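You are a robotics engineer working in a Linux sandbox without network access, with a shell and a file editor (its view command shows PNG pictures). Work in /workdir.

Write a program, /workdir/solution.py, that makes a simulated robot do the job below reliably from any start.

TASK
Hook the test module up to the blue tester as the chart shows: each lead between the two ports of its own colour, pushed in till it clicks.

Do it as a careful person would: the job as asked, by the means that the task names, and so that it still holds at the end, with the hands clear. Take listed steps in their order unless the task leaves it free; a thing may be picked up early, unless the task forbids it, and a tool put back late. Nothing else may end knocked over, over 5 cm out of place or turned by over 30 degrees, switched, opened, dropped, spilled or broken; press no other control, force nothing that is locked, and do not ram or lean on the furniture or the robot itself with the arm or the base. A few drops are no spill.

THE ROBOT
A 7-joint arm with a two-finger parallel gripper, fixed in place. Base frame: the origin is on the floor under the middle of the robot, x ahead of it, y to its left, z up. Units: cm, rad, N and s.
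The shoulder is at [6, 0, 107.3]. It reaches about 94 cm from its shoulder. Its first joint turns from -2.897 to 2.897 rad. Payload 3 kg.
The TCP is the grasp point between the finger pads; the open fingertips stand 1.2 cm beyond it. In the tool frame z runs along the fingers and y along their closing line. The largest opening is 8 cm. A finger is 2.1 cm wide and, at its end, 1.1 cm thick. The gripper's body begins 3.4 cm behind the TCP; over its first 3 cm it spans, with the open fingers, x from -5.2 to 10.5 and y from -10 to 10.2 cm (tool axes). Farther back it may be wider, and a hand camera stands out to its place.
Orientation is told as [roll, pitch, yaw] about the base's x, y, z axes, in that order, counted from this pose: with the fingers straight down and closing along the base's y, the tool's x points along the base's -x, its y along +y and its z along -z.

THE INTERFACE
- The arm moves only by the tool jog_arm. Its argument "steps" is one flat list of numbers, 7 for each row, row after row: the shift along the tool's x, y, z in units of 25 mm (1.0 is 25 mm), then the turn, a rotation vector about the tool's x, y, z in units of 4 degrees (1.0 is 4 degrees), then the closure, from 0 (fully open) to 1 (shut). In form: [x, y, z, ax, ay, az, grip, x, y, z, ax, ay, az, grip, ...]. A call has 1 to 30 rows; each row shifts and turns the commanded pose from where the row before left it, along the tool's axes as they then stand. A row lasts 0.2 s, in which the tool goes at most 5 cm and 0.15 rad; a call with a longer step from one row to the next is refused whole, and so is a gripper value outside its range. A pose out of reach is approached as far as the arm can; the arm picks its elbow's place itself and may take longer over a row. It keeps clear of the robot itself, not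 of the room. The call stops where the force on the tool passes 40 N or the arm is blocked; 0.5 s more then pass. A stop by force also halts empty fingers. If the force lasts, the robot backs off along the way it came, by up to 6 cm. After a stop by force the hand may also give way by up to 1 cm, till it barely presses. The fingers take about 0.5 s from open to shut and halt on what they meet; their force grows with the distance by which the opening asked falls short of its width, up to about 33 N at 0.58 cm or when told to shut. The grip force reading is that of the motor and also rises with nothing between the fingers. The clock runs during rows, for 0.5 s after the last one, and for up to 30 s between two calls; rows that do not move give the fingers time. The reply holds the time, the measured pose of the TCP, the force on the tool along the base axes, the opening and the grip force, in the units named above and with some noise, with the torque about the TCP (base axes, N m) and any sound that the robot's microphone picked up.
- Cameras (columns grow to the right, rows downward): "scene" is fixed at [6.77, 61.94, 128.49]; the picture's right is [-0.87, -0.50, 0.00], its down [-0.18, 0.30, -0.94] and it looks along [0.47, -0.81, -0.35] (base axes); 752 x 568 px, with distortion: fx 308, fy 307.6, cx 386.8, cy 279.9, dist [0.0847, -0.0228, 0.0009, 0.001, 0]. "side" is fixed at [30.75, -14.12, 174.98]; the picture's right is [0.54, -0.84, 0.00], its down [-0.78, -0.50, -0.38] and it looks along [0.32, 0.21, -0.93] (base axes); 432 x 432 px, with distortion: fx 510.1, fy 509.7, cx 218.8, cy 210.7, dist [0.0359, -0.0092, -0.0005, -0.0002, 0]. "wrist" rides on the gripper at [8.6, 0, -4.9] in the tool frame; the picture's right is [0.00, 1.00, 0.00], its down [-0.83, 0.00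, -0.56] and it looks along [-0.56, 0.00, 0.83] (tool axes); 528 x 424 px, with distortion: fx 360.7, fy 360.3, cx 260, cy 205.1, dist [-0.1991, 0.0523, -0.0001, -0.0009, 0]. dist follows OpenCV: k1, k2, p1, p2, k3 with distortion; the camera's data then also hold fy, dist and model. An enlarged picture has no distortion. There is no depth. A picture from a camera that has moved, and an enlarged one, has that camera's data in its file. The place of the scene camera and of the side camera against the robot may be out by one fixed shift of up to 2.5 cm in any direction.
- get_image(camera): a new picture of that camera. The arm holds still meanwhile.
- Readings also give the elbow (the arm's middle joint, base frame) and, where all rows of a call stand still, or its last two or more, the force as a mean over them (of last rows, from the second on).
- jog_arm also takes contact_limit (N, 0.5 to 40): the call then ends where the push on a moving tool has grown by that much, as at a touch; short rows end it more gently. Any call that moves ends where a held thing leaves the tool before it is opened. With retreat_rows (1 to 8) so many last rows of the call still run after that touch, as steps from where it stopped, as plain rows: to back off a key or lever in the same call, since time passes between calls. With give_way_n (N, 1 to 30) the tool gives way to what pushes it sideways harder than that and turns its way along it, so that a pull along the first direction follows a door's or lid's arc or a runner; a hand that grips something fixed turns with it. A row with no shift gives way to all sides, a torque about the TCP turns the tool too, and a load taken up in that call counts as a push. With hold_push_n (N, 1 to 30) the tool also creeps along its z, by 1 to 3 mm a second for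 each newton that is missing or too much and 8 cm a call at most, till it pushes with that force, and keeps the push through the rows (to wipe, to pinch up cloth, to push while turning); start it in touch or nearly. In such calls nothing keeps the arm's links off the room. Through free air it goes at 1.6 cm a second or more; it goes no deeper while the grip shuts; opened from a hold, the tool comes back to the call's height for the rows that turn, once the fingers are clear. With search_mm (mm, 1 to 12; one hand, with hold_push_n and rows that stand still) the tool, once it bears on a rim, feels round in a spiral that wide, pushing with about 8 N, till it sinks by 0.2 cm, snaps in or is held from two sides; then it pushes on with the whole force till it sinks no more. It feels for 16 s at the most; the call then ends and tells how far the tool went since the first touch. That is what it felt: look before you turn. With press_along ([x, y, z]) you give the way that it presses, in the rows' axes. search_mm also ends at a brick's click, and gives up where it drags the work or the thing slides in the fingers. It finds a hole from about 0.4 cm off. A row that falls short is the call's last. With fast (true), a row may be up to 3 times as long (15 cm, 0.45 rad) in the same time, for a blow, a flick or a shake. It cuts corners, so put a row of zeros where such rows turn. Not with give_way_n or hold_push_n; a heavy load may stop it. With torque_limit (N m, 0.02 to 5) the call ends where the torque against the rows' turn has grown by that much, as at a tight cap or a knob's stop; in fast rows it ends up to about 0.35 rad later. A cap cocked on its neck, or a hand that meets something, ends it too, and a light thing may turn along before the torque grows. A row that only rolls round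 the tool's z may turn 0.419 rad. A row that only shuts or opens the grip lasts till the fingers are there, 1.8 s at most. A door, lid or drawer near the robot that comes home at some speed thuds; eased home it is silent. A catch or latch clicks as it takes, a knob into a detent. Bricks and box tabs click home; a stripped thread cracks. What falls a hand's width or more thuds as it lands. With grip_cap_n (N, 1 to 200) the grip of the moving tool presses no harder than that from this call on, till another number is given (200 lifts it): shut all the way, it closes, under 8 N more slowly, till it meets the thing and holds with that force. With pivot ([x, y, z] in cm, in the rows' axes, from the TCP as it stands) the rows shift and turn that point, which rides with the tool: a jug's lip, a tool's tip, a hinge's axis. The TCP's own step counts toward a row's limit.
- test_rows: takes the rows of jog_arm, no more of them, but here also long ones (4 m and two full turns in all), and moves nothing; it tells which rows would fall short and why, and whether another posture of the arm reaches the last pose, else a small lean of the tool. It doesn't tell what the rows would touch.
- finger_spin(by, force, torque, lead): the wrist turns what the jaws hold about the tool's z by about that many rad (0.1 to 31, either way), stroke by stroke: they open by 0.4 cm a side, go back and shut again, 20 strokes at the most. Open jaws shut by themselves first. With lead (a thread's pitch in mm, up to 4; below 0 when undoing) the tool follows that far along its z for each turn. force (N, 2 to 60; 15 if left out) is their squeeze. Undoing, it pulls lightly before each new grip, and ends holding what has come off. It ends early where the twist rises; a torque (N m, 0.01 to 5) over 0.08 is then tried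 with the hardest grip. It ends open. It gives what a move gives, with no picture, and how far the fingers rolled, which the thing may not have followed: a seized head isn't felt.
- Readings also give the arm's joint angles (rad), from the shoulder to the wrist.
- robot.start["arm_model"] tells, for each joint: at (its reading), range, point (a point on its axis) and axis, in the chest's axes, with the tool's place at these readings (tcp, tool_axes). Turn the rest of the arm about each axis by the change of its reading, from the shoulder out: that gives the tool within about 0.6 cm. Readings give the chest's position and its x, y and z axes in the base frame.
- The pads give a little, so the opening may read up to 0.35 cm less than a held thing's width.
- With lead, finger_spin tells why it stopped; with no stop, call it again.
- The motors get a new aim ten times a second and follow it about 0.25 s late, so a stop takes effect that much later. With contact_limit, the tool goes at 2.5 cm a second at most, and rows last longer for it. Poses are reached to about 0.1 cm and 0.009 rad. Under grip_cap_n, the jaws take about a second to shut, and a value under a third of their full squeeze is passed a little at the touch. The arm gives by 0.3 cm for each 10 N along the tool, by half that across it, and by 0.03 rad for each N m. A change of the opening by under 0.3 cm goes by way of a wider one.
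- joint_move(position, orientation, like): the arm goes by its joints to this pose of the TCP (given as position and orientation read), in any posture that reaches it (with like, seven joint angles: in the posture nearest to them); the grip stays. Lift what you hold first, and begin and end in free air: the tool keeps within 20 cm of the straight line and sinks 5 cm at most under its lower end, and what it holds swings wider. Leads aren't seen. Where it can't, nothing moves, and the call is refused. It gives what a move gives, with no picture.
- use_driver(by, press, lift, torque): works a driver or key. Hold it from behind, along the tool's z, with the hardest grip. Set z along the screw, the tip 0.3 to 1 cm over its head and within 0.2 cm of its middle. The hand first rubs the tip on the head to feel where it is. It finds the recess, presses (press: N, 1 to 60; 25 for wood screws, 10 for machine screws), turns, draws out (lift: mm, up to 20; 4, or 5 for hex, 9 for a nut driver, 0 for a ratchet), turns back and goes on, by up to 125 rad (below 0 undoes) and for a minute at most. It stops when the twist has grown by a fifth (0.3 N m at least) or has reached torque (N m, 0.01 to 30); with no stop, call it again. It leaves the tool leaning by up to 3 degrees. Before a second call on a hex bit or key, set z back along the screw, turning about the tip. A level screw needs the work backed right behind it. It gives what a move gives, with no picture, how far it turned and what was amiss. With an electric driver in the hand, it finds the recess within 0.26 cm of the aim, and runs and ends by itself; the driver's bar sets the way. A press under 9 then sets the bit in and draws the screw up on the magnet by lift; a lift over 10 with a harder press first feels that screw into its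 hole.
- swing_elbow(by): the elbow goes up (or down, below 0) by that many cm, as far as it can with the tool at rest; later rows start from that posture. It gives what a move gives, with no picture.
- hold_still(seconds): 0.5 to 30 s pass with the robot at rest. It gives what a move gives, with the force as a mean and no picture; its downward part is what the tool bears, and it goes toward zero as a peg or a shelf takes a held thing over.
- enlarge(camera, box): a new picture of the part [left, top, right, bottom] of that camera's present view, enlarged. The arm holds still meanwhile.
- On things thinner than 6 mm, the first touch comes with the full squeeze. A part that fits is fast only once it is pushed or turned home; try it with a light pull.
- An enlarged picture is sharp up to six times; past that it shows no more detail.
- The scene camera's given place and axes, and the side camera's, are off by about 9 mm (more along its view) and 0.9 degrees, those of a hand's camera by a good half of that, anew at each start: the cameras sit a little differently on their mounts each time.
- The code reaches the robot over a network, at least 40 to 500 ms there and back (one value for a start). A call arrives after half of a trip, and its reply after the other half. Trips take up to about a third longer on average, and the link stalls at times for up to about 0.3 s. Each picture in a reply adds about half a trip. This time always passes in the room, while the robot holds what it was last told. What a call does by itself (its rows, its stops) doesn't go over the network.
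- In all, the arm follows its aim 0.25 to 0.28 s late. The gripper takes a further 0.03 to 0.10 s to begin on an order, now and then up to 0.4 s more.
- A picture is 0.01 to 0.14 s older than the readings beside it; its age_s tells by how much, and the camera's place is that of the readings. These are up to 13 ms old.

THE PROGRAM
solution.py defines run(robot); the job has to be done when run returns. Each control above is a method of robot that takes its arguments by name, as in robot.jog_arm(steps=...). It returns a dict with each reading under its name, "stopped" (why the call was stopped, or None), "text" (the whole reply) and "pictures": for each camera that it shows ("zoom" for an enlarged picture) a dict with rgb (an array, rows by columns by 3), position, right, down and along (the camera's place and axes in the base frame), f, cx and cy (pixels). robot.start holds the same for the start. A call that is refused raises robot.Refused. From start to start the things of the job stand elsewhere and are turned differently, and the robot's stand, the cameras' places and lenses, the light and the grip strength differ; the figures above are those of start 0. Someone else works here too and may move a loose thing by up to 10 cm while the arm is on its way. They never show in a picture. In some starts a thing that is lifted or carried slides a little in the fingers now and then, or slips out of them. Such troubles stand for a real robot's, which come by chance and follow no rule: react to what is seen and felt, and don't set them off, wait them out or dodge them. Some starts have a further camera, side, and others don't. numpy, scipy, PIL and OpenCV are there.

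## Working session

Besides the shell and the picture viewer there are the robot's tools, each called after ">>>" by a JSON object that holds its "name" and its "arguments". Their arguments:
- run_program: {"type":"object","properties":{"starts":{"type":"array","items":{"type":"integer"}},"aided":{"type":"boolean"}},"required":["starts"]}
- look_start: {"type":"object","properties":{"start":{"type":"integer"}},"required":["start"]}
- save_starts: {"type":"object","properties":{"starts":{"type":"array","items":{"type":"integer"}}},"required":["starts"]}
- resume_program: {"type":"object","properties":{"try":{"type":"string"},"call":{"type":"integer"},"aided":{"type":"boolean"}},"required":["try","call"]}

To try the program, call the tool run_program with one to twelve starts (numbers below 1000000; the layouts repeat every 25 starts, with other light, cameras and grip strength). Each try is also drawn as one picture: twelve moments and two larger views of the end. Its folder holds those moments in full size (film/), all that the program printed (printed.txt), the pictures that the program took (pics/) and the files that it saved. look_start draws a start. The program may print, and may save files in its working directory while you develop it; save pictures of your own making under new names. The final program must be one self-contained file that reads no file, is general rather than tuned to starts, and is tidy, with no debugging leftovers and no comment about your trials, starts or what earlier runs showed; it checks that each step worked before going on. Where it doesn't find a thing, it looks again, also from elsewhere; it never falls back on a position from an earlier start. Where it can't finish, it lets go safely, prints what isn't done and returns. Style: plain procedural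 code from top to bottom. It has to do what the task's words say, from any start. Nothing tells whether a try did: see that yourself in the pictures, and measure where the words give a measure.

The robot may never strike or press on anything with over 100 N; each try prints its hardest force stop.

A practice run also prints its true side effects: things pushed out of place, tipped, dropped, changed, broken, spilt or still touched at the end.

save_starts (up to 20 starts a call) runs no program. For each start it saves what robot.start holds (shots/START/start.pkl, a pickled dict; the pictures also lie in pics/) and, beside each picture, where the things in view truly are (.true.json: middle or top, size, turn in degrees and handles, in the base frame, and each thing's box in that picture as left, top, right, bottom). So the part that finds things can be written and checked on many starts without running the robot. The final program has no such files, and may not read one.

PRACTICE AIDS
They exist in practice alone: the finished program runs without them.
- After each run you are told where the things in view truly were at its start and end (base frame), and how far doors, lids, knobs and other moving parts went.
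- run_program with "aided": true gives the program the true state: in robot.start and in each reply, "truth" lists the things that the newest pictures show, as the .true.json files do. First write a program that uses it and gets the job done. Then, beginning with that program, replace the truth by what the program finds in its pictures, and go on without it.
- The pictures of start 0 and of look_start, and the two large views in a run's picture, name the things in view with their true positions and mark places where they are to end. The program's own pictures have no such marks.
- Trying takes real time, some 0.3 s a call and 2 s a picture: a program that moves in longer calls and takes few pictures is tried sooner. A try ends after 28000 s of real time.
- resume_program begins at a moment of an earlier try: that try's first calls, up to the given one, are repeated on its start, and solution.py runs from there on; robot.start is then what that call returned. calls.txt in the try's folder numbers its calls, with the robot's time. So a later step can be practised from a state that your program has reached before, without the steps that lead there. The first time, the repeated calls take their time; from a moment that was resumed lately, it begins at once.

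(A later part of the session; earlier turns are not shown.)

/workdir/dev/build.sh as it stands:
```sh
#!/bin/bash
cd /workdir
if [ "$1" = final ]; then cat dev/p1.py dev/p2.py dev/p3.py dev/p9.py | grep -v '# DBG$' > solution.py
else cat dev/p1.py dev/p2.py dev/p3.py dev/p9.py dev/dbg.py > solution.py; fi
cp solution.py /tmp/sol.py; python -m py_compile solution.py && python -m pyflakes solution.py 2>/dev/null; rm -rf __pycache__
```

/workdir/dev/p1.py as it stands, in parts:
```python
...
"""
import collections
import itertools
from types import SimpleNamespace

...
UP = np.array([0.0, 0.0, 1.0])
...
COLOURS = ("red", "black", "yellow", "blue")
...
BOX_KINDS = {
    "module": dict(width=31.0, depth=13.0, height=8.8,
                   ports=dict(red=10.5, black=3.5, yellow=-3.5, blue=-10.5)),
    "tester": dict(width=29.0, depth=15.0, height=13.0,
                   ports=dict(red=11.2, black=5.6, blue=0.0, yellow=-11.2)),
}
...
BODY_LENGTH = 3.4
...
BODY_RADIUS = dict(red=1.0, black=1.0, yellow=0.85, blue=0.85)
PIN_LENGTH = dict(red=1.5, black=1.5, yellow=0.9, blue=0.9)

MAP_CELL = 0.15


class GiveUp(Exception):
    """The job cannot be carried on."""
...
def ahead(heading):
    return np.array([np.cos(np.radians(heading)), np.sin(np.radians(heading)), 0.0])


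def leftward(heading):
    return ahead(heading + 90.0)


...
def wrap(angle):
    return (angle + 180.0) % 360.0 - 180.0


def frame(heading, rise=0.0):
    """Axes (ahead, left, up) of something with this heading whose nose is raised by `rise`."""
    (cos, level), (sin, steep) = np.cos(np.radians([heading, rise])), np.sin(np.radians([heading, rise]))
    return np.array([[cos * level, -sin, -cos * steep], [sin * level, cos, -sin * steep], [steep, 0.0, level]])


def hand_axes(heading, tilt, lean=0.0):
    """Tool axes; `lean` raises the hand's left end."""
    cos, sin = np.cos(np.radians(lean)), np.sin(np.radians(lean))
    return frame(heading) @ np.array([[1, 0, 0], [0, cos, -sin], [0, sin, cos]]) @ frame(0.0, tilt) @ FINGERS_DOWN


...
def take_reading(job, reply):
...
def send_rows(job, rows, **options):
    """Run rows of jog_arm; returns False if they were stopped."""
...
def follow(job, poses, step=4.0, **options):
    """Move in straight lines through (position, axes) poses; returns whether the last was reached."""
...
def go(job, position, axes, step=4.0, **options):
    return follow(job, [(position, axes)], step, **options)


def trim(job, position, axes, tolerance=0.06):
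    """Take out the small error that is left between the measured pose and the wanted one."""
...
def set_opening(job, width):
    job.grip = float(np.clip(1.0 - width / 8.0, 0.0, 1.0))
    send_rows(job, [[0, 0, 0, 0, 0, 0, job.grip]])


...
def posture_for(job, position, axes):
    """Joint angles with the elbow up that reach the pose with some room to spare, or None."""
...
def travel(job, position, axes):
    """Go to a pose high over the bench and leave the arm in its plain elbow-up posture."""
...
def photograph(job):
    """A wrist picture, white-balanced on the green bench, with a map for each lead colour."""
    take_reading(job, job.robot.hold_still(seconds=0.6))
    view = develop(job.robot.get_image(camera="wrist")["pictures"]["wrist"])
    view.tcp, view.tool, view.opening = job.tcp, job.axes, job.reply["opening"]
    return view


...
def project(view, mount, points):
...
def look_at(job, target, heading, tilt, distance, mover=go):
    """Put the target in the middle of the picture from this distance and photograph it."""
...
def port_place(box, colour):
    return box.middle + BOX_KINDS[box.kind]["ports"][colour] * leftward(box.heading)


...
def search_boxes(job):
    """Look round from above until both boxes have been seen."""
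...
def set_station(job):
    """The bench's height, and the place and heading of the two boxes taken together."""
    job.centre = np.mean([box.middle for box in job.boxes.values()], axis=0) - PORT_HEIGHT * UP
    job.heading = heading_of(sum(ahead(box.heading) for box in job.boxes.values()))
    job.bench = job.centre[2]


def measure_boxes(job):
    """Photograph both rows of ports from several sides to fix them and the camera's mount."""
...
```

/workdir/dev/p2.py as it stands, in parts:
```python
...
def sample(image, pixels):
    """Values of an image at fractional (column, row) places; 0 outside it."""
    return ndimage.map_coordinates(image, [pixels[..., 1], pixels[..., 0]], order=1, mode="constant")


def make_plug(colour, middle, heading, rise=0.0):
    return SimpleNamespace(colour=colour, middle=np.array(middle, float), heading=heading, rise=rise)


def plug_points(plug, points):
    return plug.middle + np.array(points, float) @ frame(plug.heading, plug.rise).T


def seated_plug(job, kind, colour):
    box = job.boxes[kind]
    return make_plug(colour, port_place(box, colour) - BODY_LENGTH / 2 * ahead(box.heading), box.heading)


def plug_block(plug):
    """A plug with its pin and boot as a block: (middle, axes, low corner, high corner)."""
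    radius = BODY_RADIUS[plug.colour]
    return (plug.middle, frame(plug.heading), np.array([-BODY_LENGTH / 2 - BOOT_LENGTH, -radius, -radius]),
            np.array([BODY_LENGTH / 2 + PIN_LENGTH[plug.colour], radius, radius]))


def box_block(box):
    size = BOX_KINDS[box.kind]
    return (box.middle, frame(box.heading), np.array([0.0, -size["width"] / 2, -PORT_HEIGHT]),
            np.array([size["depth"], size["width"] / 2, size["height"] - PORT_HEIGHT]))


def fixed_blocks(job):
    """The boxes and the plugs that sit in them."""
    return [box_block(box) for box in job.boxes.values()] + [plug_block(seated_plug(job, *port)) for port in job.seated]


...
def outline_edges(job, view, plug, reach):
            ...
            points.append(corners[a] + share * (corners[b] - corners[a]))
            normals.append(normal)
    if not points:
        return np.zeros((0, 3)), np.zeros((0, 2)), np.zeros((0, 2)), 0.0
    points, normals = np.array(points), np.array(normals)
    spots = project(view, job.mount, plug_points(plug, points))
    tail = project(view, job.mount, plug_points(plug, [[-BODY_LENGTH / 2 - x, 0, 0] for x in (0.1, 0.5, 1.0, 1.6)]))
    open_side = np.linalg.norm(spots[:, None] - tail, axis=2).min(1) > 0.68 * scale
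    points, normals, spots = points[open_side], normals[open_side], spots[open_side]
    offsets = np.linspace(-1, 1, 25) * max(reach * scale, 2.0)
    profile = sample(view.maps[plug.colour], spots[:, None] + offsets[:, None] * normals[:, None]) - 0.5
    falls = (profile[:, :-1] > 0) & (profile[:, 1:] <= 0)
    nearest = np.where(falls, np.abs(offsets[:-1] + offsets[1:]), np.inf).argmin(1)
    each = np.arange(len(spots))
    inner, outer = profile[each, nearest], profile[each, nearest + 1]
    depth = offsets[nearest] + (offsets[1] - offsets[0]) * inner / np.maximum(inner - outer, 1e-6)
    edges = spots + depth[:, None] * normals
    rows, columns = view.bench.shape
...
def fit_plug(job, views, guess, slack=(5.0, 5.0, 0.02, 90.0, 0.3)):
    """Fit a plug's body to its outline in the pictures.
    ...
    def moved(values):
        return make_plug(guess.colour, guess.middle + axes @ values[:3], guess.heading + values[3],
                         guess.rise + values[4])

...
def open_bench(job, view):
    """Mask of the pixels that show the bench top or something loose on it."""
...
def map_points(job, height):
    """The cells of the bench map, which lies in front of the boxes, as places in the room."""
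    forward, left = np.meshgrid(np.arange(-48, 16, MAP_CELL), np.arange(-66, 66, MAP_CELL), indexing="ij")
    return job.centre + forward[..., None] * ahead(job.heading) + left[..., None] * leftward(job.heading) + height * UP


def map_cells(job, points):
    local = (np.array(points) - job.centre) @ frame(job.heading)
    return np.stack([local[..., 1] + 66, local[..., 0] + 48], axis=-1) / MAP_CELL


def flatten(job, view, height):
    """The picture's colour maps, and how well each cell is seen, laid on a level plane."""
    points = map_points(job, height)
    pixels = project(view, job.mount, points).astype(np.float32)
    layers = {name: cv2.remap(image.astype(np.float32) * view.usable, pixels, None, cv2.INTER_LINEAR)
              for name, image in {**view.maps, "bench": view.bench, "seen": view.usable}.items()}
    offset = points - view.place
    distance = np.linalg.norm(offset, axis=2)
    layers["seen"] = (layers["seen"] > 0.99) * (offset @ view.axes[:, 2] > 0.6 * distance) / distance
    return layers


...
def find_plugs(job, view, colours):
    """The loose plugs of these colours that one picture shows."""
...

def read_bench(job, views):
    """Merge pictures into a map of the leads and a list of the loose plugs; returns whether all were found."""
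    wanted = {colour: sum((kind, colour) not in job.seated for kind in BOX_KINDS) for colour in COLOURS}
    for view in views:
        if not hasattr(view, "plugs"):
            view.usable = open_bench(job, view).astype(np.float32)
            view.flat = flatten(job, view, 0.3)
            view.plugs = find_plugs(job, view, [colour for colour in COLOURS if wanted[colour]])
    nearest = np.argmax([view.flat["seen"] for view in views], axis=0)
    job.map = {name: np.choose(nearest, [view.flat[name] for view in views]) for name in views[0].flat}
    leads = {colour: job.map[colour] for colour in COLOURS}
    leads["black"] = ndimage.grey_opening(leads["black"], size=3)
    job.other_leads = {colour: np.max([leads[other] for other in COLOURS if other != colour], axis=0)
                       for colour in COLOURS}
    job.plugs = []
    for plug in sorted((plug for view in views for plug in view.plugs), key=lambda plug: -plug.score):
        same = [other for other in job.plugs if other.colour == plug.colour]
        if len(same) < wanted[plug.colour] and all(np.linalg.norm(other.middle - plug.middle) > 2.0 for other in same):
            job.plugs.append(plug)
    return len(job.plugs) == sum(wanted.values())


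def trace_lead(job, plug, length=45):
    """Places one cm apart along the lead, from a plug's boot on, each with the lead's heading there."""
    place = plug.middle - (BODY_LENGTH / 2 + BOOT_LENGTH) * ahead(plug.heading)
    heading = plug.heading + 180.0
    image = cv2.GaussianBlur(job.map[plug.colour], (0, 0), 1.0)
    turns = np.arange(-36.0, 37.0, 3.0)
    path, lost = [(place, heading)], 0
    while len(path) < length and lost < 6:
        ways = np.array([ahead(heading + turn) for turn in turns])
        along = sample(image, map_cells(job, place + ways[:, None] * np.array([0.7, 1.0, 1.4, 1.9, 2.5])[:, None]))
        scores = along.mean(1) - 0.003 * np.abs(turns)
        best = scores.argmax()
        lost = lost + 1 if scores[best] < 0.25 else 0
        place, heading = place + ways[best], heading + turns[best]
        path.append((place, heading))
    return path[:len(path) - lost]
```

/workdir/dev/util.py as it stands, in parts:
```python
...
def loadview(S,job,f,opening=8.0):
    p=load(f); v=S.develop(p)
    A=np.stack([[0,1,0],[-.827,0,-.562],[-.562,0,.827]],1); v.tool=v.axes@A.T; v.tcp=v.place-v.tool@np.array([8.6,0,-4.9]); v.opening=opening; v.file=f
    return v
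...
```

```bash
cd /workdir; python - <<'E'
s=open('dev/p2.py').read()
s=s.replace('''def make_plug(colour, middle, heading, rise=0.0):
    return SimpleNamespace(colour=colour, middle=np.array(middle, float), heading=heading, rise=rise)
''','''def make_plug(colour, middle, heading, rise=0.0, in_port=False):
    return SimpleNamespace(colour=colour, middle=np.array(middle, float), heading=heading, rise=rise, in_port=in_port)
''')
s=s.replace('''    return make_plug(colour, port_place(box, colour) - BODY_LENGTH / 2 * ahead(box.heading), box.heading)''',
'''    return make_plug(colour, port_place(box, colour) - BODY_LENGTH / 2 * ahead(box.heading), box.heading, in_port=True)''')
s=s.replace('''    points, normals, spots = points[open_side], normals[open_side], spots[open_side]
''','''    if plug.in_port:
        open_side &= points[:, 0] < 0.7
    points, normals, spots = points[open_side], normals[open_side], spots[open_side]
''')
s=s.replace('''                         guess.rise + values[4])''','''                         guess.rise + values[4], guess.in_port)''')
old=s[s.index("def read_bench"):s.index("def trace_lead")]
new='''def map_hanging_leads(job, views, colour):
    """Map of where a lead may hang in the air on its way down from a port."""
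    ground = map_points(job, 0.0)[::2, ::2]
    hanging = np.zeros(ground.shape[:2], np.float32)
    ports = [port_place(box, colour) for box in job.boxes.values() if (box.kind, colour) in job.seated]
    if ports:
        distance = np.min([np.linalg.norm((ground - port)[..., :2], axis=2) for port in ports], axis=0)
        for height in np.arange(1.0, 5.3, 0.5):
            near = (distance < 27.0 - 3.2 * height) & (distance > 12.0 - 3.0 * height)
            shown, denied = 0.0, 0.0
            for view in views:
                pixels = project(view, job.mount, ground[near] + height * UP)
                usable = sample(view.usable, pixels)
                shown = np.maximum(shown, usable * sample(view.leads[colour], pixels))
                denied = np.maximum(denied, usable * sample(view.bare, pixels))
            hanging[near] = np.maximum(hanging[near], shown * (1 - denied))
    hanging = cv2.morphologyEx(hanging, cv2.MORPH_CLOSE, np.ones((3, 3)))
    return cv2.resize(hanging, job.map["seen"].shape[::-1])


def read_bench(job, views):
    """Merge pictures into maps of the leads and a list of the loose plugs; returns whether all were found."""
    wanted = {colour: sum((kind, colour) not in job.seated for kind in BOX_KINDS) for colour in COLOURS}
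    for view in views:
        if not hasattr(view, "plugs"):
            view.usable = open_bench(job, view).astype(np.float32)
            view.leads = {**view.maps, "black": cv2.morphologyEx(view.maps["black"], cv2.MORPH_OPEN, np.ones((3, 3)))}
            view.bare = cv2.erode(view.bench.astype(np.float32), np.ones((3, 3)))
            view.flat = flatten(job, view, 0.3)
            view.plugs = find_plugs(job, view, [colour for colour in COLOURS if wanted[colour]])
    nearest = np.argmax([view.flat["seen"] for view in views], axis=0)
    job.map = {name: np.choose(nearest, [view.flat[name] for view in views]) for name in views[0].flat}
    hanging = {colour: map_hanging_leads(job, views, colour) for colour in COLOURS}
    job.others_lying, job.others_hanging = ({colour: np.max([maps[other] for other in COLOURS if other != colour], axis=0)
                                             for colour in COLOURS} for maps in (job.map, hanging))
    top = np.zeros(job.map["seen"].shape, np.uint8)
    cv2.fillConvexPoly(top, cv2.convexHull(cv2.findNonZero((job.map["seen"] > 0).astype(np.uint8))), 1)
    job.inland = cv2.distanceTransform(top, cv2.DIST_L2, 5) * MAP_CELL
    job.plugs = []
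    for plug in sorted((plug for view in views for plug in view.plugs), key=lambda plug: -plug.score):
        same = [other for other in job.plugs if other.colour == plug.colour]
        if len(same) < wanted[plug.colour] and all(np.linalg.norm(other.middle - plug.middle) > 2.0 for other in same):
            job.plugs.append(plug)
    return len(job.plugs) == sum(wanted.values())


'''
s=s.replace(old,new)
s=s.replace('''{**view.maps, "bench": view.bench, "seen": view.usable}''','''{**view.leads, "bench": view.bench, "seen": view.usable}''')
s=s.replace('''def flatten(job, view, height):''','''def on_map(job, image, points):
    return sample(image, map_cells(job, points))


def flatten(job, view, height):''')
s=s.replace("along = sample(image, map_cells(job, place + ways[:, None] * np.array([0.7, 1.0, 1.4, 1.9, 2.5])[:, None]))",
"along = on_map(job, image, place + ways[:, None] * np.array([0.7, 1.0, 1.4, 1.9, 2.5])[:, None])")
open('dev/p2.py','w').write(s)
s=open('dev/p1.py').read()
s=s.replace('''MAP_CELL = 0.15
''','''LEAD_RADIUS = 0.28

# Inner ports come first, so that no lead hangs in front of a port that is still to be filled.
PORT_ORDER = (("module", "blue"), ("module", "yellow"), ("module", "black"), ("module", "red"),
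              ("tester", "red"), ("tester", "black"), ("tester", "yellow"), ("tester", "blue"))

MAP_CELL = 0.15
''').replace("PIN_LENGTH = dict(red=1.5, black=1.5, yellow=0.9, blue=0.9)\n\nLEAD","PIN_LENGTH = dict(red=1.5, black=1.5, yellow=0.9, blue=0.9)\nLEAD")
s=s.replace("import collections\n","import collections\nimport functools\n")
open('dev/p1.py','w').write(s)
E
cat > dev/p3.py <<'E'
# ---------------------------------------------------------------- room for the hand

@functools.lru_cache(maxsize=None)
def hand_points(opening):
    """Points over the surface of the fingers, the gripper's body and the camera, in tool axes."""
    fingers = [[x, side * (opening / 2 + share * thickness), z]
               for side in (-1, 1) for x in (-1.05, 0.0, 1.05) for share in (0.0, 1.0)
               for z, thickness in ((1.2, 1.1), (0.3, 1.2), (-0.6, 1.3), (-2.0, 2.0))]
    body = [[x, y, z] for y in np.linspace(-10.2, 10.2, 15)
            for x, z in ((-2.1, -3.4), (0.0, -3.4), (2.1, -3.4), (-2.8, -6.0), (2.8, -6.0), (-3.2, -9.0), (3.2, -9.0))]
    block = [[-5.2, y, z] for y in (-2.1, 0.0, 2.1) for z in (-4.4, -6.0, -8.0, -10.0)]
    camera = [[x, y, z] for y in (-1.5, 0.0, 1.5) for x, z in ((7.8, -3.9), (9.35, -4.78), (10.5, -6.6))]
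    return np.array(fingers + body + block + camera)


def clearance(points, blocks):
    """The least gap between points and blocks; a block counts as reaching down to the bench."""
    if not blocks:
        return np.inf
    middles, axes, lows, highs = (np.array(part) for part in zip(*blocks))
    local = (points[None] - middles[:, None]) @ axes
    outside = np.maximum(lows[:, None] - local, local - highs[:, None])
    outside[..., 2] = local[..., 2] - highs[:, None, 2]
    deepest = np.maximum(np.maximum(outside[..., 0], outside[..., 1]), outside[..., 2]).min()
    if deepest <= 0:
        return float(deepest)
    outside = np.maximum(outside, 0.0)
    return float(np.sqrt(np.einsum("bpi,bpi->bp", outside, outside).min()))


def other_plug_blocks(job, plug):
    return [plug_block(other) for other in job.plugs if (other.kind, other.colour) != (plug.kind, plug.colour)]


def way_is_clear(job, poses, points, margin=0.5):
    """Whether points that ride with the tool pass the boxes and seated plugs along these poses."""
    blocks = fixed_blocks(job)
    for (start, first), (end, last) in zip(poses, poses[1:]):
        turn = Rotation.from_matrix(first.T @ last).as_rotvec()
        count = int(np.linalg.norm(end - start) / 1.5 + np.linalg.norm(turn) / 0.12) + 2
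        for share in np.linspace(0.0, 1.0, count):
            axes = first @ cv2.Rodrigues(turn * share)[0]
            if clearance(start + share * (end - start) + points @ axes.T, blocks) < margin:
                return False
    return True


# ---------------------------------------------------------------- planning

def nominal_hold(colour, tilt, behind):
    """Where the middle of a plug sits in the tool's axes when it was picked up from the bench."""
    depth = 1.2 * np.cos(np.radians(tilt)) + 1.05 * np.sin(np.radians(tilt)) + TIP_GAP - BODY_RADIUS[colour]
    return hand_axes(0.0, tilt).T @ [behind, 0.0, -depth]


def plan_seating(job, kind, colour, tilt, held, also_seated=()):
    """The hand's pose with a held plug home in its port, rolled about the plug as far as room demands."""
    box = job.boxes[kind]
    middle = seated_plug(job, kind, colour).middle
    blocks = [box_block(other) for other in job.boxes.values() if other is not box]
    blocks += [plug_block(seated_plug(job, *port)) for port in {*job.seated, *also_seated} - {(kind, colour)}]
    seatings = []
    for lean in range(-33, 34, 3):
        axes = hand_axes(box.heading, tilt, lean)
        position = middle - axes @ held
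        points = position + hand_points(3.0) @ axes.T
        room = min(clearance(points, blocks), points[:, 2].min() - job.bench - 0.5)
        seatings.append(SimpleNamespace(position=position, axes=axes, lean=lean, room=room,
                                        cost=0.02 * abs(lean) + 2.0 * max(0.0, 0.7 - room)))
    return min(seatings, key=lambda seating: seating.cost)


def port_grips(kind):
    """(cost, tilt, behind) of the grips for a box; only a well tilted hand clears the tall tester."""
    return ((0.0, 30.0, 0.8),) if kind == "tester" else ((0.0, 20.0, 0.6), (0.3, 30.0, 0.6), (0.4, 10.0, 0.6))


def would_block_a_port(job, port):
    """Whether a plug in this port would take the last room from a port that is still empty."""
    def room(other, also_seated):
        return max(plan_seating(job, *other, tilt, nominal_hold(other[1], tilt, behind), also_seated).room
                   for _, tilt, behind in port_grips(other[0]))
    inner = [other for other in (PORT_ORDER[0], PORT_ORDER[4]) if other != port and other not in job.seated]
    return any(room(other, [port]) < min(0.4, room(other, []) - 0.1) for other in inner)


def make_grip(cost, behind, turn, tilt, lean=0.0, gap=TIP_GAP, on_lead=None):
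    """A way to take hold of a plug, or of its lead at the place and heading `on_lead`.

    `behind` is how far the TCP lies behind the middle of the body, `turn` the hand's heading
    against the plug's and `gap` how far the fingertips stay above its underside.
    """
    return SimpleNamespace(cost=cost, behind=behind, turn=turn, tilt=tilt, lean=lean, gap=gap, on_lead=on_lead)


def plugging_grips(job, plug):
    """Grips with which a plug can be pushed home."""
    grips = []
    for cost, tilt, behind in port_grips(plug.kind):
        seating = plan_seating(job, plug.kind, plug.colour, tilt, nominal_hold(plug.colour, tilt, behind))
        grips += [make_grip(cost + seating.cost + 0.06 * abs(turn), behind, turn, tilt) for turn in (0, -8, 8, -16, 16)]
    least = min(grip.cost for grip in grips)
    for grip in grips:
        grip.cost -= least
    return [grip for grip in grips if grip.cost < 2.0]


def shifting_grips(job, plug):
    """Grips on a plug or its lead that are good enough to lay it down somewhere else."""
    grips = []
    lead = [(place, heading + 180.0) for place, heading in trace_lead(job, plug, 14)]
    for turn, flip, tilt in itertools.product((0, -15, 15, -30, 30), (0, 180), (5.0, 28.0)):
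        cost = 0.02 * abs(turn) + 0.01 * tilt + flip / 400
        grips += [make_grip(cost + 0.04 * abs(lean) + gap + 0.3 * (behind < 0), behind, turn + flip, tilt, lean, gap)
                  for lean in (0, -10, 10) for behind in (0.5, -0.7) for gap in (0.15, 0.66)]
        grips += [make_grip(cost + 1.0 + 0.08 * index, 0.0, turn + flip, tilt, gap=0.0, on_lead=lead[index])
                  for index in range(2, len(lead), 2)]
    return grips


def try_grip(job, plug, grip, spare, fixed, loose):
    """The grasp that a grip gives with `spare` room between the fingers, with its cost; None if it does not fit."""
    radius = LEAD_RADIUS if grip.on_lead else BODY_RADIUS[plug.colour]
    skew = np.radians(abs(wrap(2 * grip.turn)) / 2)
    opening = round(2 * radius / np.cos(skew) + 2.1 * np.tan(skew) + spare + 0.4 * bool(grip.on_lead), 1)
    if grip.on_lead:
        position, heading = np.r_[grip.on_lead[0][:2], job.bench], grip.on_lead[1]
        axes = hand_axes(heading + grip.turn, grip.tilt)
    else:
        position, heading = plug_points(plug, [-grip.behind, 0.0, 0.0]), plug.heading
        tilt = min(grip.tilt + plug.rise * np.cos(np.radians(grip.turn)), 33.0)
        axes = hand_axes(heading + grip.turn, tilt, grip.lean)
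    points = hand_points(opening) @ axes.T
    position[2] = max(position[2] - radius, job.bench) + grip.gap - points[:, 2].min()
    room = min(clearance(points + position, fixed) - 0.45, clearance(points + position, loose) - 0.1)
    if room < 0:
        return None
    swept = position + np.array([[x, side * y, 1.2] for x in (-1.3, -0.6, 0.0, 0.6, 1.2) for side in (-1, 1)
                                 for y in np.linspace(radius + 0.1, opening / 2 + 1.2, 6)]) @ axes.T
    in_the_way = np.maximum(on_map(job, job.others_lying[plug.colour], swept) * (swept[:, 2] < job.bench + 0.62),
                            on_map(job, job.others_hanging[plug.colour], swept))
    cost = grip.cost + 0.3 * (spare < 1.0) + 0.8 * max(0.0, 0.6 - room) + 40.0 * in_the_way.mean()
    return SimpleNamespace(cost=cost, position=position, axes=axes, opening=opening, plug=plug, grip=grip,
                           heading=heading + grip.turn)


def plan_grasp(job, plug, grips, alone=False):
    """The cheapest of these grips that has room, or None; `alone` leaves out the other loose plugs."""
    fixed = fixed_blocks(job)
    loose = [] if alone else other_plug_blocks(job, plug)
    best, unreachable = None, 0
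    for grip, spare in itertools.product(sorted(grips, key=lambda grip: grip.cost), (1.8, 0.9)):
        if unreachable > 40 or best and (alone or grip.cost >= best.cost):
            break
        grasp = try_grip(job, plug, grip, spare, fixed, loose)
        if grasp and (best is None or grasp.cost < best.cost):
            if posture_for(job, grasp.position, grasp.axes) is None:
                unreachable += 1
            else:
                best, best.grips = grasp, grips
    return best


def plan_rest(job, grasp):
    """The hand's pose that lays a plug on a free place where it is easy to pick up again, or None."""
    plug = grasp.plug
    taken = (job.others_lying[plug.colour] > 0.5) | (job.others_hanging[plug.colour] > 0.5) | (job.inland < 2.0)
    free = cv2.distanceTransform((~taken).astype(np.uint8), cv2.DIST_L2, 5) * MAP_CELL
    lead = trace_lead(job, plug, 20)
    root = lead[-1][0] if len(lead) > 8 else plug_points(plug, [-20.0, 0.0, 0.0])
    span = np.linalg.norm(plug_points(plug, [-6.0, 0.0, 0.0]) - root)
    anchors = [port_place(job.boxes[kind], colour) for kind, colour in job.seated if colour == plug.colour]
    box = job.boxes[plug.kind]
    spots = map_points(job, BODY_RADIUS[plug.colour])[::8, ::8].reshape(-1, 3)
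    spots = spots[np.linalg.norm(spots - plug.middle, axis=1) < 28.0]
    for anchor in anchors:
        spots = spots[np.linalg.norm(spots - anchor, axis=1) < 46.0]
    distance = np.linalg.norm(spots - plug.middle, axis=1)
    rests = []
    for heading in box.heading + np.arange(-100.0, 101.0, 20.0):
        gaps = np.min([on_map(job, free, spots + x * ahead(heading)) for x in (-2.5, -0.7, 1.5)], axis=0)
        tails = spots - 6.0 * ahead(heading) - root
        bend = np.abs(wrap(np.degrees(np.arctan2(tails[:, 1], tails[:, 0])) - heading))
        pull = np.linalg.norm(tails, axis=1) - span
        inland = np.minimum(on_map(job, job.inland, spots), on_map(job, job.inland, spots - 12.0 * ahead(heading)) + 2.0)
        costs = (1.2 * np.maximum(0.0, 3.6 - gaps) + 0.08 * np.abs(distance - 5.0) + 0.025 * bend
                 + np.maximum(0.05 * pull, -0.2 * pull) + 0.3 * np.maximum(0.0, 9.0 - inland))
        if grasp.grip.on_lead:
            costs += 0.02 * abs(wrap(heading - plug.heading))
        rests += [(costs[index], spots[index], heading) for index in np.flatnonzero(gaps > 1.2)]
    rests.sort(key=lambda rest: rest[0])
    fixed, loose = fixed_blocks(job), other_plug_blocks(job, plug)
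    _, tilt, behind = port_grips(plug.kind)[0]
    held = nominal_hold(plug.colour, tilt, behind)
    unreachable = 0
    for cost, middle, heading in rests[:2500]:
        next_axes = hand_axes(heading, tilt)
        next_points = middle + (hand_points(4.0) - held) @ next_axes.T
        if clearance(next_points, fixed) < 1.2 or clearance(next_points * [1, 1, 0], fixed[:2]) < 2.5:
            continue
        spin = frame(heading - plug.heading - wrap(2 * grasp.grip.turn) / 2)
        position, axes = middle + spin @ (grasp.position - plug.middle) + 0.15 * UP, spin @ grasp.axes
        points = position + hand_points(grasp.opening) @ axes.T
        if clearance(points, fixed) < 0.6 or clearance(np.vstack([points, next_points]), loose) < 0.1:
            continue
        if posture_for(job, position, axes) is not None and posture_for(job, middle, next_axes) is not None:
            return SimpleNamespace(cost=cost, position=position, axes=axes)
        unreachable += 1
        if unreachable > 40:
            break
    return None


def plan_plugging(job, plug):
    grasp = plan_grasp(job, plug, plugging_grips(job, plug))
    if grasp:
        grasp.cost += 5.0 * plug.covered
    return grasp


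def plan_shift(job, plug):
    grips = shifting_grips(job, plug)
    for flipped in (None, False, True):
        grasp = plan_grasp(job, plug, [grip for grip in grips if flipped in (None, abs(grip.turn) > 90)])
        if grasp is None and flipped is None:
            return None
        rest = grasp and plan_rest(job, grasp)
        if rest:
            grasp.cost += 0.3 * rest.cost
            grasp.grips = [grasp.grip]
            return grasp
    return None


def plan_rake(job, plug):
    """A stroke of the shut fingers that draws a plug's lead away from the boxes, or None."""
    fixed = fixed_blocks(job)
    loose = [plug_block(other) for other in job.plugs]
    box = min(job.boxes.values(), key=lambda box: clearance(plug.middle[None], [box_block(box)]))
    hooks = [(1.0, plug_points(plug, [-0.8, 0.0, 0.0]), plug.heading, BODY_RADIUS[plug.colour])]
    hooks += [(0.13 * abs(index - 2), place, heading, LEAD_RADIUS)
              for index, (place, heading) in enumerate(trace_lead(job, plug, 26))]
    shut = hand_points(0.0)
    strokes = []
    for (hook_cost, place, lead_heading, radius), swing in itertools.product(hooks, (0, -30, 30, -60, 60)):
        way = ahead(box.heading + 180.0 + swing)
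        across = leftward(lead_heading) * np.sign(leftward(lead_heading) @ way)
        if across @ way > 0.6:
            cost = hook_cost + 0.008 * abs(swing) + 2.0 * (1.0 - across @ way)
            cost += job.dice.uniform(0.0, 0.8) * job.tries[rake, plug.kind, plug.colour]
            strokes += [(cost + 0.005 * abs(turn) + 0.01 * tilt + 0.7 - gap, place, radius + gap, way, across, turn, tilt)
                        for turn in (0, -30, 30) for tilt in (12.0, 22.0, 31.0) for gap in (0.7, 0.2)]
    for cost, place, offset, way, across, turn, tilt in sorted(strokes, key=lambda stroke: stroke[0]):
        axes = hand_axes(box.heading + turn, tilt)
        tips = shut[shut[:, 2] > 1.0] @ axes.T
        start = place - (np.max(tips @ across - 0.5 * (tips[:, 2] - tips[:, 2].min())) + offset) * across
        start[2] = job.bench + TIP_GAP - tips[:, 2].min()
        if clearance(start + shut @ axes.T, fixed) < 0.15 or clearance(start + shut @ axes.T, loose) < 0.0:
            continue
        lengths = [length for length in range(5, 13) if on_map(job, job.inland, [start + length * way])[0] > 11.0]
        poses = [(start, axes), (start + max(lengths, default=4) * way, axes)]
        if way_is_clear(job, poses, shut, 0.15) and all(posture_for(job, *pose) is not None for pose in poses):
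            return SimpleNamespace(cost=cost, start=start, end=poses[1][0], axes=axes, way=way, plug=plug)
    return None


# ---------------------------------------------------------------- handling the plugs

def rise_clear(job, height=20.0):
    if job.tcp[2] < job.bench + height - 0.5:
        go(job, np.r_[job.aim[0][:2], job.bench + height], job.aim[1])


def let_go(job, opening, way=UP):
    set_opening(job, opening)
    go(job, job.aim[0] + 2.5 * way, job.aim[1], step=1.5)
    rise_clear(job)


def is_holding(job, grasp):
    if grasp.grip.on_lead:
        return 0.06 < job.reply["opening"] < 0.75
    return abs(job.reply["opening"] - (2 * BODY_RADIUS[grasp.plug.colour] - 0.1)) < 0.22


def close_in(job, grasp):
    """Look at a plug twice on the way down to it; returns the grasp planned anew, or None if it is gone."""
    rough = plug = grasp.plug
    views = []
    for height, slack in ((9.0, (2.0, 2.0, 0.05, 20.0, 1.0)), (4.0, (2.0, 2.0, 0.15, 20.0, 5.0))):
        job.grip = 1.0 - grasp.opening / 8.0
        if not go(job, grasp.position + height * UP, grasp.axes, step=3.0):
            return None
        views.append(photograph(job))
        guess = make_plug(plug.colour, np.r_[plug.middle[:2], rough.middle[2]], plug.heading)
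        plug = fit_plug(job, views, guess, slack)
        print(f'  look q{plug.quality:.2f} d{((plug.middle-rough.middle)@frame(plug.heading)).round(2)} h{plug.heading-rough.heading:.1f} r{plug.rise:.1f}')  # DBG
        if len(views) == 2 and abs(plug.middle[2] - rough.middle[2]) < 0.17 and abs(plug.rise) < 6.0:
            plug = fit_plug(job, views, guess, (2.0, 2.0, 0.01, 20.0, 0.05))
        plug.kind, plug.covered = rough.kind, rough.covered
        grasp = plan_grasp(job, plug, grasp.grips) if plug.quality > 0.45 else None
        if grasp is None:
            return None
    return grasp


def pick_up(job, grasp):
    """Take hold of a plug or its lead; returns the grasp as made, or None."""
    if not travel(job, grasp.position + 21.0 * UP, grasp.axes):
        return None
    if grasp.grip.on_lead:
        job.grip = 1.0 - grasp.opening / 8.0
        if not go(job, grasp.position + 5.0 * UP, grasp.axes, step=3.0):
            return None
    else:
        grasp = close_in(job, grasp)
        if grasp is None:
            return None
    if abs(job.reply["opening"] - grasp.opening) > 0.2:
        set_opening(job, grasp.opening)
    above = grasp.position + 2.4 * UP
    if not go(job, above, grasp.axes, step=1.0, contact_limit=8.0):
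        return None
    trim(job, above, grasp.axes)
    if not go(job, job.aim[0] - 2.4 * UP, job.aim[1], step=0.4, contact_limit=5.0):
        print('  touch', (job.tcp - grasp.position).round(2), job.reply['wrist_force'])  # DBG
        if job.tcp[2] > grasp.position[2] + 0.45:
            return None
    before = job.tcp  # DBG
    set_opening(job, 0.0)
    plug = grasp.plug
    print(f'  grip {job.reply["opening"]} {((before-grasp.position)@frame(plug.heading)).round(2)} {((job.tcp-grasp.position)@frame(plug.heading)).round(2)} F{job.reply["wrist_force"]} c{grasp.cost:.1f} {[v for k,v in vars(grasp.grip).items()][1:6]} {bool(grasp.grip.on_lead)}')  # DBG
    if not is_holding(job, grasp):
        set_opening(job, grasp.opening)
        return None
    grasp.held = job.axes.T @ (plug.middle - job.tcp) * [1.0, 0.0, 1.0]
    grasp.tilt = np.degrees(np.arcsin(-job.axes[2, 0])) - plug.rise
    grasp.along = job.axes.T @ ahead(plug.heading)
    return grasp


def carry(job, grasp, position, axes):
    """Take a held plug to just over a pose, as low as the boxes allow; returns whether it got there."""
    load = np.array([grasp.held + x * grasp.along + [0.0, y, 1.0] for x in (-1.7, 1.7, 3.2) for y in (-1.0, 1.0)])
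    points = np.vstack([hand_points(2.0), load])
    backward = -job.aim[1] @ grasp.along
    if grasp.plug.covered:
        grasp.plug.covered = False
        drawn_back = job.aim[0] + 5.0 * backward + 0.4 * UP
        if way_is_clear(job, [job.aim, (drawn_back, job.aim[1])], points, 0.2):
            go(job, drawn_back, job.aim[1], step=1.0, contact_limit=6.0)
    for height, slack in itertools.product((8.5, 10.5, 13.0, 17.0), (1.5, 0.0)):
        level = job.bench + height
        poses = [(np.r_[(job.aim[0] + slack * backward)[:2], level], job.aim[1]), (np.r_[position[:2], level], axes)]
        if way_is_clear(job, poses, points) and way_is_clear(job, [job.aim, poses[0]], points, 0.1):
            break
    arrived = follow(job, poses, step=2.0, contact_limit=6.0)
    print(f'  carry h{height} {arrived} {str(job.reply["stopped"])[:60]} {job.reply["opening"]} F{job.reply["wrist_force"]}')  # DBG
    return arrived and is_holding(job, grasp)


def lay_down(job, grasp, rest=None):
    """Lay a held plug on the bench, at a planned place or else where it was picked up."""
    origin = SimpleNamespace(position=grasp.position + 0.15 * UP, axes=grasp.axes)
    for place in filter(None, (rest, origin)):
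        if is_holding(job, grasp) and carry(job, grasp, place.position, place.axes):
            break
    if is_holding(job, grasp):
        go(job, np.r_[job.aim[0][:2], place.position[2]], job.aim[1], step=0.5, contact_limit=4.0)
    let_go(job, grasp.opening)


def shift(job, grasp):
    """Move a plug to a place where it can be gripped well."""
    grasp = pick_up(job, grasp)
    if grasp:
        lay_down(job, grasp, plan_rest(job, grasp))


def rake(job, stroke):
    """Draw a lead away from a box with the shut fingers."""
    if not travel(job, stroke.start + 21.0 * UP, stroke.axes):
        return
    job.grip = 1.0
    above = stroke.start + 12.0 * UP
    if not go(job, above, stroke.axes):
        return
    trim(job, above, stroke.axes)
    go(job, job.aim[0] - 12.0 * UP, job.aim[1], step=0.5, contact_limit=5.0)
    print('  rake down', ((job.tcp - stroke.start)@frame(job.heading)).round(2), str(job.reply['stopped'])[:30], job.reply['wrist_force'])  # DBG
    if job.tcp[2] < stroke.start[2] + 0.9:
        go(job, job.aim[0] + stroke.end - stroke.start, job.aim[1], step=0.5, contact_limit=8.0)
        print('  rake end', ((job.tcp - stroke.end)@frame(job.heading)).round(2), str(job.reply['stopped'])[:30], job.reply['wrist_force'])  # DBG
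    go(job, job.aim[0] - 0.4 * stroke.way * (np.linalg.norm(job.tcp - stroke.start) > 2.0) + 1.5 * UP, job.aim[1])


def push_home(job, box, home, pin):
    """Push the held plug in until the TCP is at `home`; returns whether it clicked."""
    way = ahead(box.heading)

    def short():
        return (home - job.tcp) @ way

    job.snaps = 0
    go(job, job.aim[0] + (short() - 0.6) * way, job.aim[1], step=0.3, contact_limit=8.0)
    print(f'  push1 short {short():.2f} {bool(job.reply["stopped"])} F{(job.reply["wrist_force"]@frame(box.heading)).round(1)} snaps {job.snaps}')  # DBG
    if short() < pin - 0.1:
        go(job, job.aim[0] + (short() + 0.9) * way, job.aim[1], step=0.2, contact_limit=22.0)
        print(f'  push2 short {short():.2f} {bool(job.reply["stopped"])} F{(job.reply["wrist_force"]@frame(box.heading)).round(1)} snaps {job.snaps}')  # DBG
    if not job.snaps:
        send_rows(job, [[0, 0, 0, 0, 0, 0, job.grip]] * 4, hold_push_n=22.0, search_mm=4.0,
                  press_along=(job.axes.T @ way).tolist())
        job.aim = (job.tcp, job.axes)
        print(f'  search {((job.tcp-home)@frame(box.heading)).round(2)} {job.reply["text"][:300]!r} snaps {job.snaps}')  # DBG
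    return job.snaps > 0


def leave_port(job, box, colour):
    away = -job.axes[:, 2] + (job.axes[:, 2] @ ahead(box.heading) - 0.1) * ahead(box.heading)
    let_go(job, 2 * BODY_RADIUS[colour] + 1.2, away / np.linalg.norm(away))


def plug_in(job, grasp):
    """Pick a plug up and push it into its port; if that fails, lay it down again."""
    grasp = pick_up(job, grasp)
    if grasp is None:
        return
    plug, box = grasp.plug, job.boxes[grasp.plug.kind]
    pin = PIN_LENGTH[plug.colour]
    seating = plan_seating(job, plug.kind, plug.colour, grasp.tilt, grasp.held)
    print(f'  seating lean {seating.lean} room {seating.room:.2f}')  # DBG
    ready = seating.position - (pin + 0.9) * ahead(box.heading)
    if carry(job, grasp, ready, seating.axes) and go(job, ready, seating.axes, step=0.5, contact_limit=8.0):
        trim(job, ready, seating.axes, 0.05)
        photograph(job)  # DBG
        note(job, 'held', (plug.colour, plug.kind, grasp.held, grasp.tilt, job.tcp, job.axes))  # DBG
        if is_holding(job, grasp) and push_home(job, box, seating.position, pin):
            job.seated.add((plug.kind, plug.colour))
            leave_port(job, box, plug.colour)
            return
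        go(job, ready, seating.axes, step=0.5)
    print('  failed at', ((job.tcp-ready)@frame(box.heading)).round(2), str(job.reply['stopped'])[:80])  # DBG
    lay_down(job, grasp)


def push_again(job, kind, plug):
    """Grip a plug that stands out of its port and push it home."""
    box = job.boxes[kind]
    _, tilt, behind = port_grips(kind)[0]
    seating = plan_seating(job, kind, plug.colour, tilt, nominal_hold(plug.colour, tilt, behind))
    position = seating.position + plug.middle - seated_plug(job, kind, plug.colour).middle
    if travel(job, position + 18.0 * UP, seating.axes):
        job.grip = 0.5
        if go(job, position + 10.0 * UP, seating.axes) and go(job, position, seating.axes, step=0.5, contact_limit=5.0):
            trim(job, position, seating.axes)
            set_opening(job, 0.0)
            push_home(job, box, seating.position, np.inf)
        leave_port(job, box, plug.colour)


# ---------------------------------------------------------------- the job

def assign_boxes(job):
    """Send the end of a lead that lies more to the left to the box on the left."""
    left = leftward(job.heading)
    kinds = sorted(job.boxes, key=lambda kind: -job.boxes[kind].middle @ left)
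    for colour in COLOURS:
        ends = sorted((plug for plug in job.plugs if plug.colour == colour), key=lambda plug: -plug.middle @ left)
        free = [kind for kind in kinds if (kind, colour) not in job.seated]
        if len(ends) < len(free) and ends and (plug_points(ends[0], [12.0, 0.0, 0.0]) - job.centre) @ left < 0:
            free.reverse()
        for plug, kind in zip(ends, free):
            plug.kind = kind


def survey(job):
    """Photograph the bench until every loose plug is found or the places to look from run out."""
    rise_clear(job)
    views = []
    for opening, stations in ((8.0, ((10, 21, 0, -12, 44), (10, -21, 0, -12, 44))),
                              (0.0, ((5, 0, 0, -12, 40),)),
                              (0.0, ((5, 38, 0, -15, 42), (5, -38, 0, -15, 42))),
                              (8.0, ((14, 16, 50, -10, 34), (14, -16, -50, -10, 34)))):
        if abs(job.reply["opening"] - opening) > 0.5:
            set_opening(job, opening)
        stations = sorted(stations, key=lambda station: -station[1] * ((job.tcp - job.centre) @ leftward(job.heading)))
        for back, left, turn, tilt, distance in stations:
            target = job.centre - back * ahead(job.heading) + left * leftward(job.heading)
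            view = look_at(job, target, job.heading + turn, tilt, distance, travel)
            if view:
                views.append(view)
        if views and read_bench(job, views):
            break
    if not views:
        raise GiveUp("the bench could not be looked at")
    assign_boxes(job)


def check_ports(job):
    """Look down on each row of ports, note which hold a plug, and list the plugs that are not home."""
    standing_out = []
    for kind, box in job.boxes.items():
        rise_clear(job)
        unseen = [colour for colour in COLOURS if (kind, colour) in job.seated]
        for left, tilt, distance in ((0.0, -27.0, 28.0), (7.0, -20.0, 26.0), (-7.0, -20.0, 26.0)):
            target = box.middle + left * leftward(box.heading) - 1.5 * ahead(box.heading)
            view = look_at(job, target, box.heading, tilt, distance, travel) if unseen else None
            for colour in list(unseen) if view else []:
                home = seated_plug(job, kind, colour)
                plug = fit_plug(job, [view], home, (1.0, 0.1, 0.1, 1.0, 1.0))
                out = (home.middle - plug.middle) @ ahead(box.heading)
                print(f'  check {kind} {colour} q{plug.quality:.2f} out {out:.2f}')  # DBG
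                if plug.quality > 0.5:
                    unseen.remove(colour)
                    if out > 0.35:
                        standing_out.append((kind, plug))
        job.seated -= {(kind, colour) for colour in unseen}
    return standing_out


def next_move(job):
    """The most pressing thing to do next, as (action, plan), or None; a lower rank goes first.

    Plugs that only a rake can reach are freed first, as plugs in the ports would bar the way later.
    """
    options = []
    for plug in job.plugs:
        port = (plug.kind, plug.colour)
        rank = 0.7 * PORT_ORDER.index(port) - 0.4 * max(0.0, 7.0 - on_map(job, job.inland, [plug.middle])[0])
        if plan_grasp(job, plug, plugging_grips(job, plug), alone=True):
            options += [(rank + 12.0 * would_block_a_port(job, port), plug_in, plan_plugging, plug),
                        (rank + 3.0, shift, plan_shift, plug), (rank + 12.0, rake, plan_rake, plug)]
        elif plan_grasp(job, plug, [grip for grip in shifting_grips(job, plug) if not grip.on_lead], alone=True):
            options += [(rank - 1.0, shift, plan_shift, plug), (rank + 4.0, rake, plan_rake, plug)]
        else:
            options += [(0.1 * rank - 6.0, rake, plan_rake, plug), (rank - 1.0, shift, plan_shift, plug)]
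    options = [(rank + 3.0 * job.tries[action, plug.kind, plug.colour], action, planner, plug)
               for rank, action, planner, plug in options]
    best, best_rank = None, np.inf
    for rank, action, planner, plug in sorted(options, key=lambda option: option[0]):
        plan = planner(job, plug) if rank < best_rank else None
        if rank < best_rank: print(f'   opt {action.__name__[:2]} {plug.kind[0]}-{plug.colour} {rank:.1f}+{plan.cost if plan else np.inf:.1f}', end='')  # DBG
        if plan and rank + plan.cost < best_rank:
            best, best_rank = (action, plan), rank + plan.cost
    print()  # DBG
    return best


E
cat > dev/p9.py <<'E'
def new_job(robot):
    job = SimpleNamespace(robot=robot, grip=0.0, snaps=0, mount=np.zeros(6), boxes={}, seated=set(), plugs=[],
                          tries=collections.Counter(), dice=np.random.default_rng(0))
    take_reading(job, robot.start)
    job.aim = (job.tcp, job.axes)
    picture = robot.start["pictures"]["wrist"]
    job.camera_place = job.axes.T @ (picture["position"] - job.tcp)
    job.camera_along = job.axes.T @ picture["along"]
    return job


def connect_leads(job):
    for step in range(MOST_MOVES):
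        if len(job.seated) == len(PORT_ORDER):
            standing_out = check_ports(job)
            for kind, plug in standing_out:
                push_again(job, kind, plug)
            if standing_out:
                continue
            if len(job.seated) == len(PORT_ORDER):
                return
        survey(job)
        dump(job, step)  # DBG
        move = next_move(job)
        if move is None:
            raise GiveUp("no loose plug can be found and reached")
        action, plan = move
        print(step, action.__name__, plan.plug.colour, plan.plug.kind, 't', job.reply['time'], len(job.plugs), '/', 8 - len(job.seated))  # DBG
        job.tries[action, plan.plug.kind, plan.plug.colour] += 1
        action(job, plan)
    raise GiveUp("too many attempts")


def run(robot):
    job = new_job(robot)
    quiet()  # DBG
    try:
        search_boxes(job)
        measure_boxes(job)
        connect_leads(job)
        loud('All done', job.reply['time'], sum(job.tries.values()))  # DBG
        print("All four leads are plugged in.")
    except (GiveUp, robot.Refused) as reason:
        missing = [f"{colour} in the {kind}" for kind, colour in PORT_ORDER if (kind, colour) not in job.seated]
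        loud('NOT done', reason, missing)  # DBG
        print(f"Not done ({reason}). Not plugged in: {', '.join(missing)}.")
E
python - <<'E'
s=open('/workdir/dev/p1.py').read()
s=s.replace("MAP_CELL = 0.15\n","TIP_GAP = 0.12\nMAP_CELL = 0.15\nMOST_MOVES = 18\n")
open('/workdir/dev/p1.py','w').write(s)
E
cat > dev/dbg.py <<'E'


import builtins, pickle
_log = []
def print(*a, **k):
    if _log:
        builtins.print(*a, **k, file=_log[0], flush=True)
    else:
        builtins.print(*a, **k)
def quiet():
    _log.append(open('log.txt', 'w'))
def loud(*a):
    builtins.print(*a)
_notes = []
def note(job, name, value):
    _notes.append((name, job.reply['time'], value)); pickle.dump(_notes, open('notes.pkl', 'wb'))
def drawmap(job):
    m=job.map; im=np.zeros(m['red'].shape+(3,))
    for k,c in dict(bench=(90,130,90),red=(0,0,255),yellow=(0,230,230),blue=(255,100,0)).items(): im+=m[k][...,None]*np.array(c)
    im+=((m['seen']==0)*70)[...,None]; im+=np.max(list(job.others_hanging.values()),axis=0)[...,None]*np.array([90,0,90]); im=np.clip(im,0,255).astype(np.uint8)
    for c,ax,lo,hi in fixed_blocks(job)+[plug_block(p) for p in job.plugs]:
        a=map_cells(job,c+np.array([[lo[0],lo[1],0],[hi[0],lo[1],0],[hi[0],hi[1],0],[lo[0],hi[1],0]])@ax.T); cv2.polylines(im,[a.round().astype(np.int32)],True,(255,255,255),1)
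    return im[::-1,::-1][30:400,60:820].copy()
def dump(job, step):
    cv2.imwrite(f'map{step:02d}.png',drawmap(job))
    h=lambda m:{k:(v*255).astype(np.uint8) if k!='seen' else v.astype(np.float16) for k,v in m.items()}
    import gzip
    pickle.dump(dict(mount=job.mount,boxes=job.boxes,seated=job.seated,plugs=job.plugs,tries={(k[0].__name__,)+k[1:]:v for k,v in job.tries.items()},map=h(job.map),hang=h(job.others_hanging),inland=job.inland.astype(np.float16)),gzip.open(f'state{step:02d}.pkl.gz','wb',1))
E
dev/build.sh; python /tmp/a.py
cat > /tmp/d.py <<'E'
import sys,time; sys.path.insert(0,'dev'); sys.path.insert(0,'/tmp')
from util import *; import sol as S; from sol import *
d='runs/009_start18'; ims=[]
for k,ns in ((1,'088 092'),(3,'149 152'),(7,'288 291'),(9,'348 351')):
    job=new_job(SimpleNamespace(start=start(18))); st=pickle.load(open(d+f'/state{k:02d}.pkl','rb')); job.mount=st['mount']; job.boxes=st['boxes']; job.seated=st['seated']; set_station(job)
    vs=[loadview(S,job,f'{d}/pics/{n}_wrist.png',0.0) for n in ns.split()]
    t=time.time(); ok=read_bench(job,vs); t1=time.time(); assign_boxes(job); m=next_move(job); print(ok,m[0].__name__,m[1].plug.colour,f'{t1-t:.1f} {time.time()-t1:.1f}'); ims.append(S.drawmap(job))
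cv2.imwrite('/tmp/m.png',np.vstack([np.hstack(ims[j:j+2]) for j in range(0,4,2)]))
E
python /tmp/d.py
```

```text
10 True []
   opt ra t-blue -5.5+1.1
   3.5 0.6
12 True []
   opt pl m-black -0.2+0.0
   3.3 0.5
13 False []
   opt ra m-red -5.8+0.1
   3.5 0.8
14 True []
   opt ra t-yellow -5.6+0.2
   4.3 0.7
16 True []
   opt ra m-yellow -5.9+0.5
   3.0 0.6
18 True []
   opt pl m-blue 0.0+1.3   opt pl m-yellow 0.7+0.0
   4.4 0.5
20 True []
   opt sh m-yellow -0.3+2.7   opt pl m-blue 0.0+3.1   opt pl m-black 1.4+0.3
   2.9 1.2
24 True []
   opt pl m-blue 0.0+2.5   opt pl m-yellow 0.2+1.3   opt pl m-red 1.2+0.0
   3.2 0.4
4 True []
   opt ra t-yellow -5.6+1.2   opt ra t-blue -5.5+2.5
   3.0 1.5
5 True []
   opt ra m-blue -6.0+3.7   opt ra t-yellow -5.6+0.2
   2.7 1.8
7 True []
   opt ra m-blue -6.0+0.1
   3.9 0.6
8 True []
   opt sh m-blue -1.0+1.5   opt sh m-black 0.4+2.1
   3.5 1.3
   opt sh m-blue -1.0+1.6
True shift blue 3.5 0.6
   opt pl m-blue 0.0+9.5   opt pl m-black 1.4+0.0
True plug_in black 3.6 0.4
   opt pl m-blue 0.0+6.5   opt pl t-red 1.5+inf   opt sh m-blue 3.0+2.1   opt pl t-black 3.5+7.2   opt sh t-red 4.5+2.4
True shift blue 4.1 1.1
   opt pl m-blue 0.0+0.5
True plug_in blue 3.1 0.3
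```

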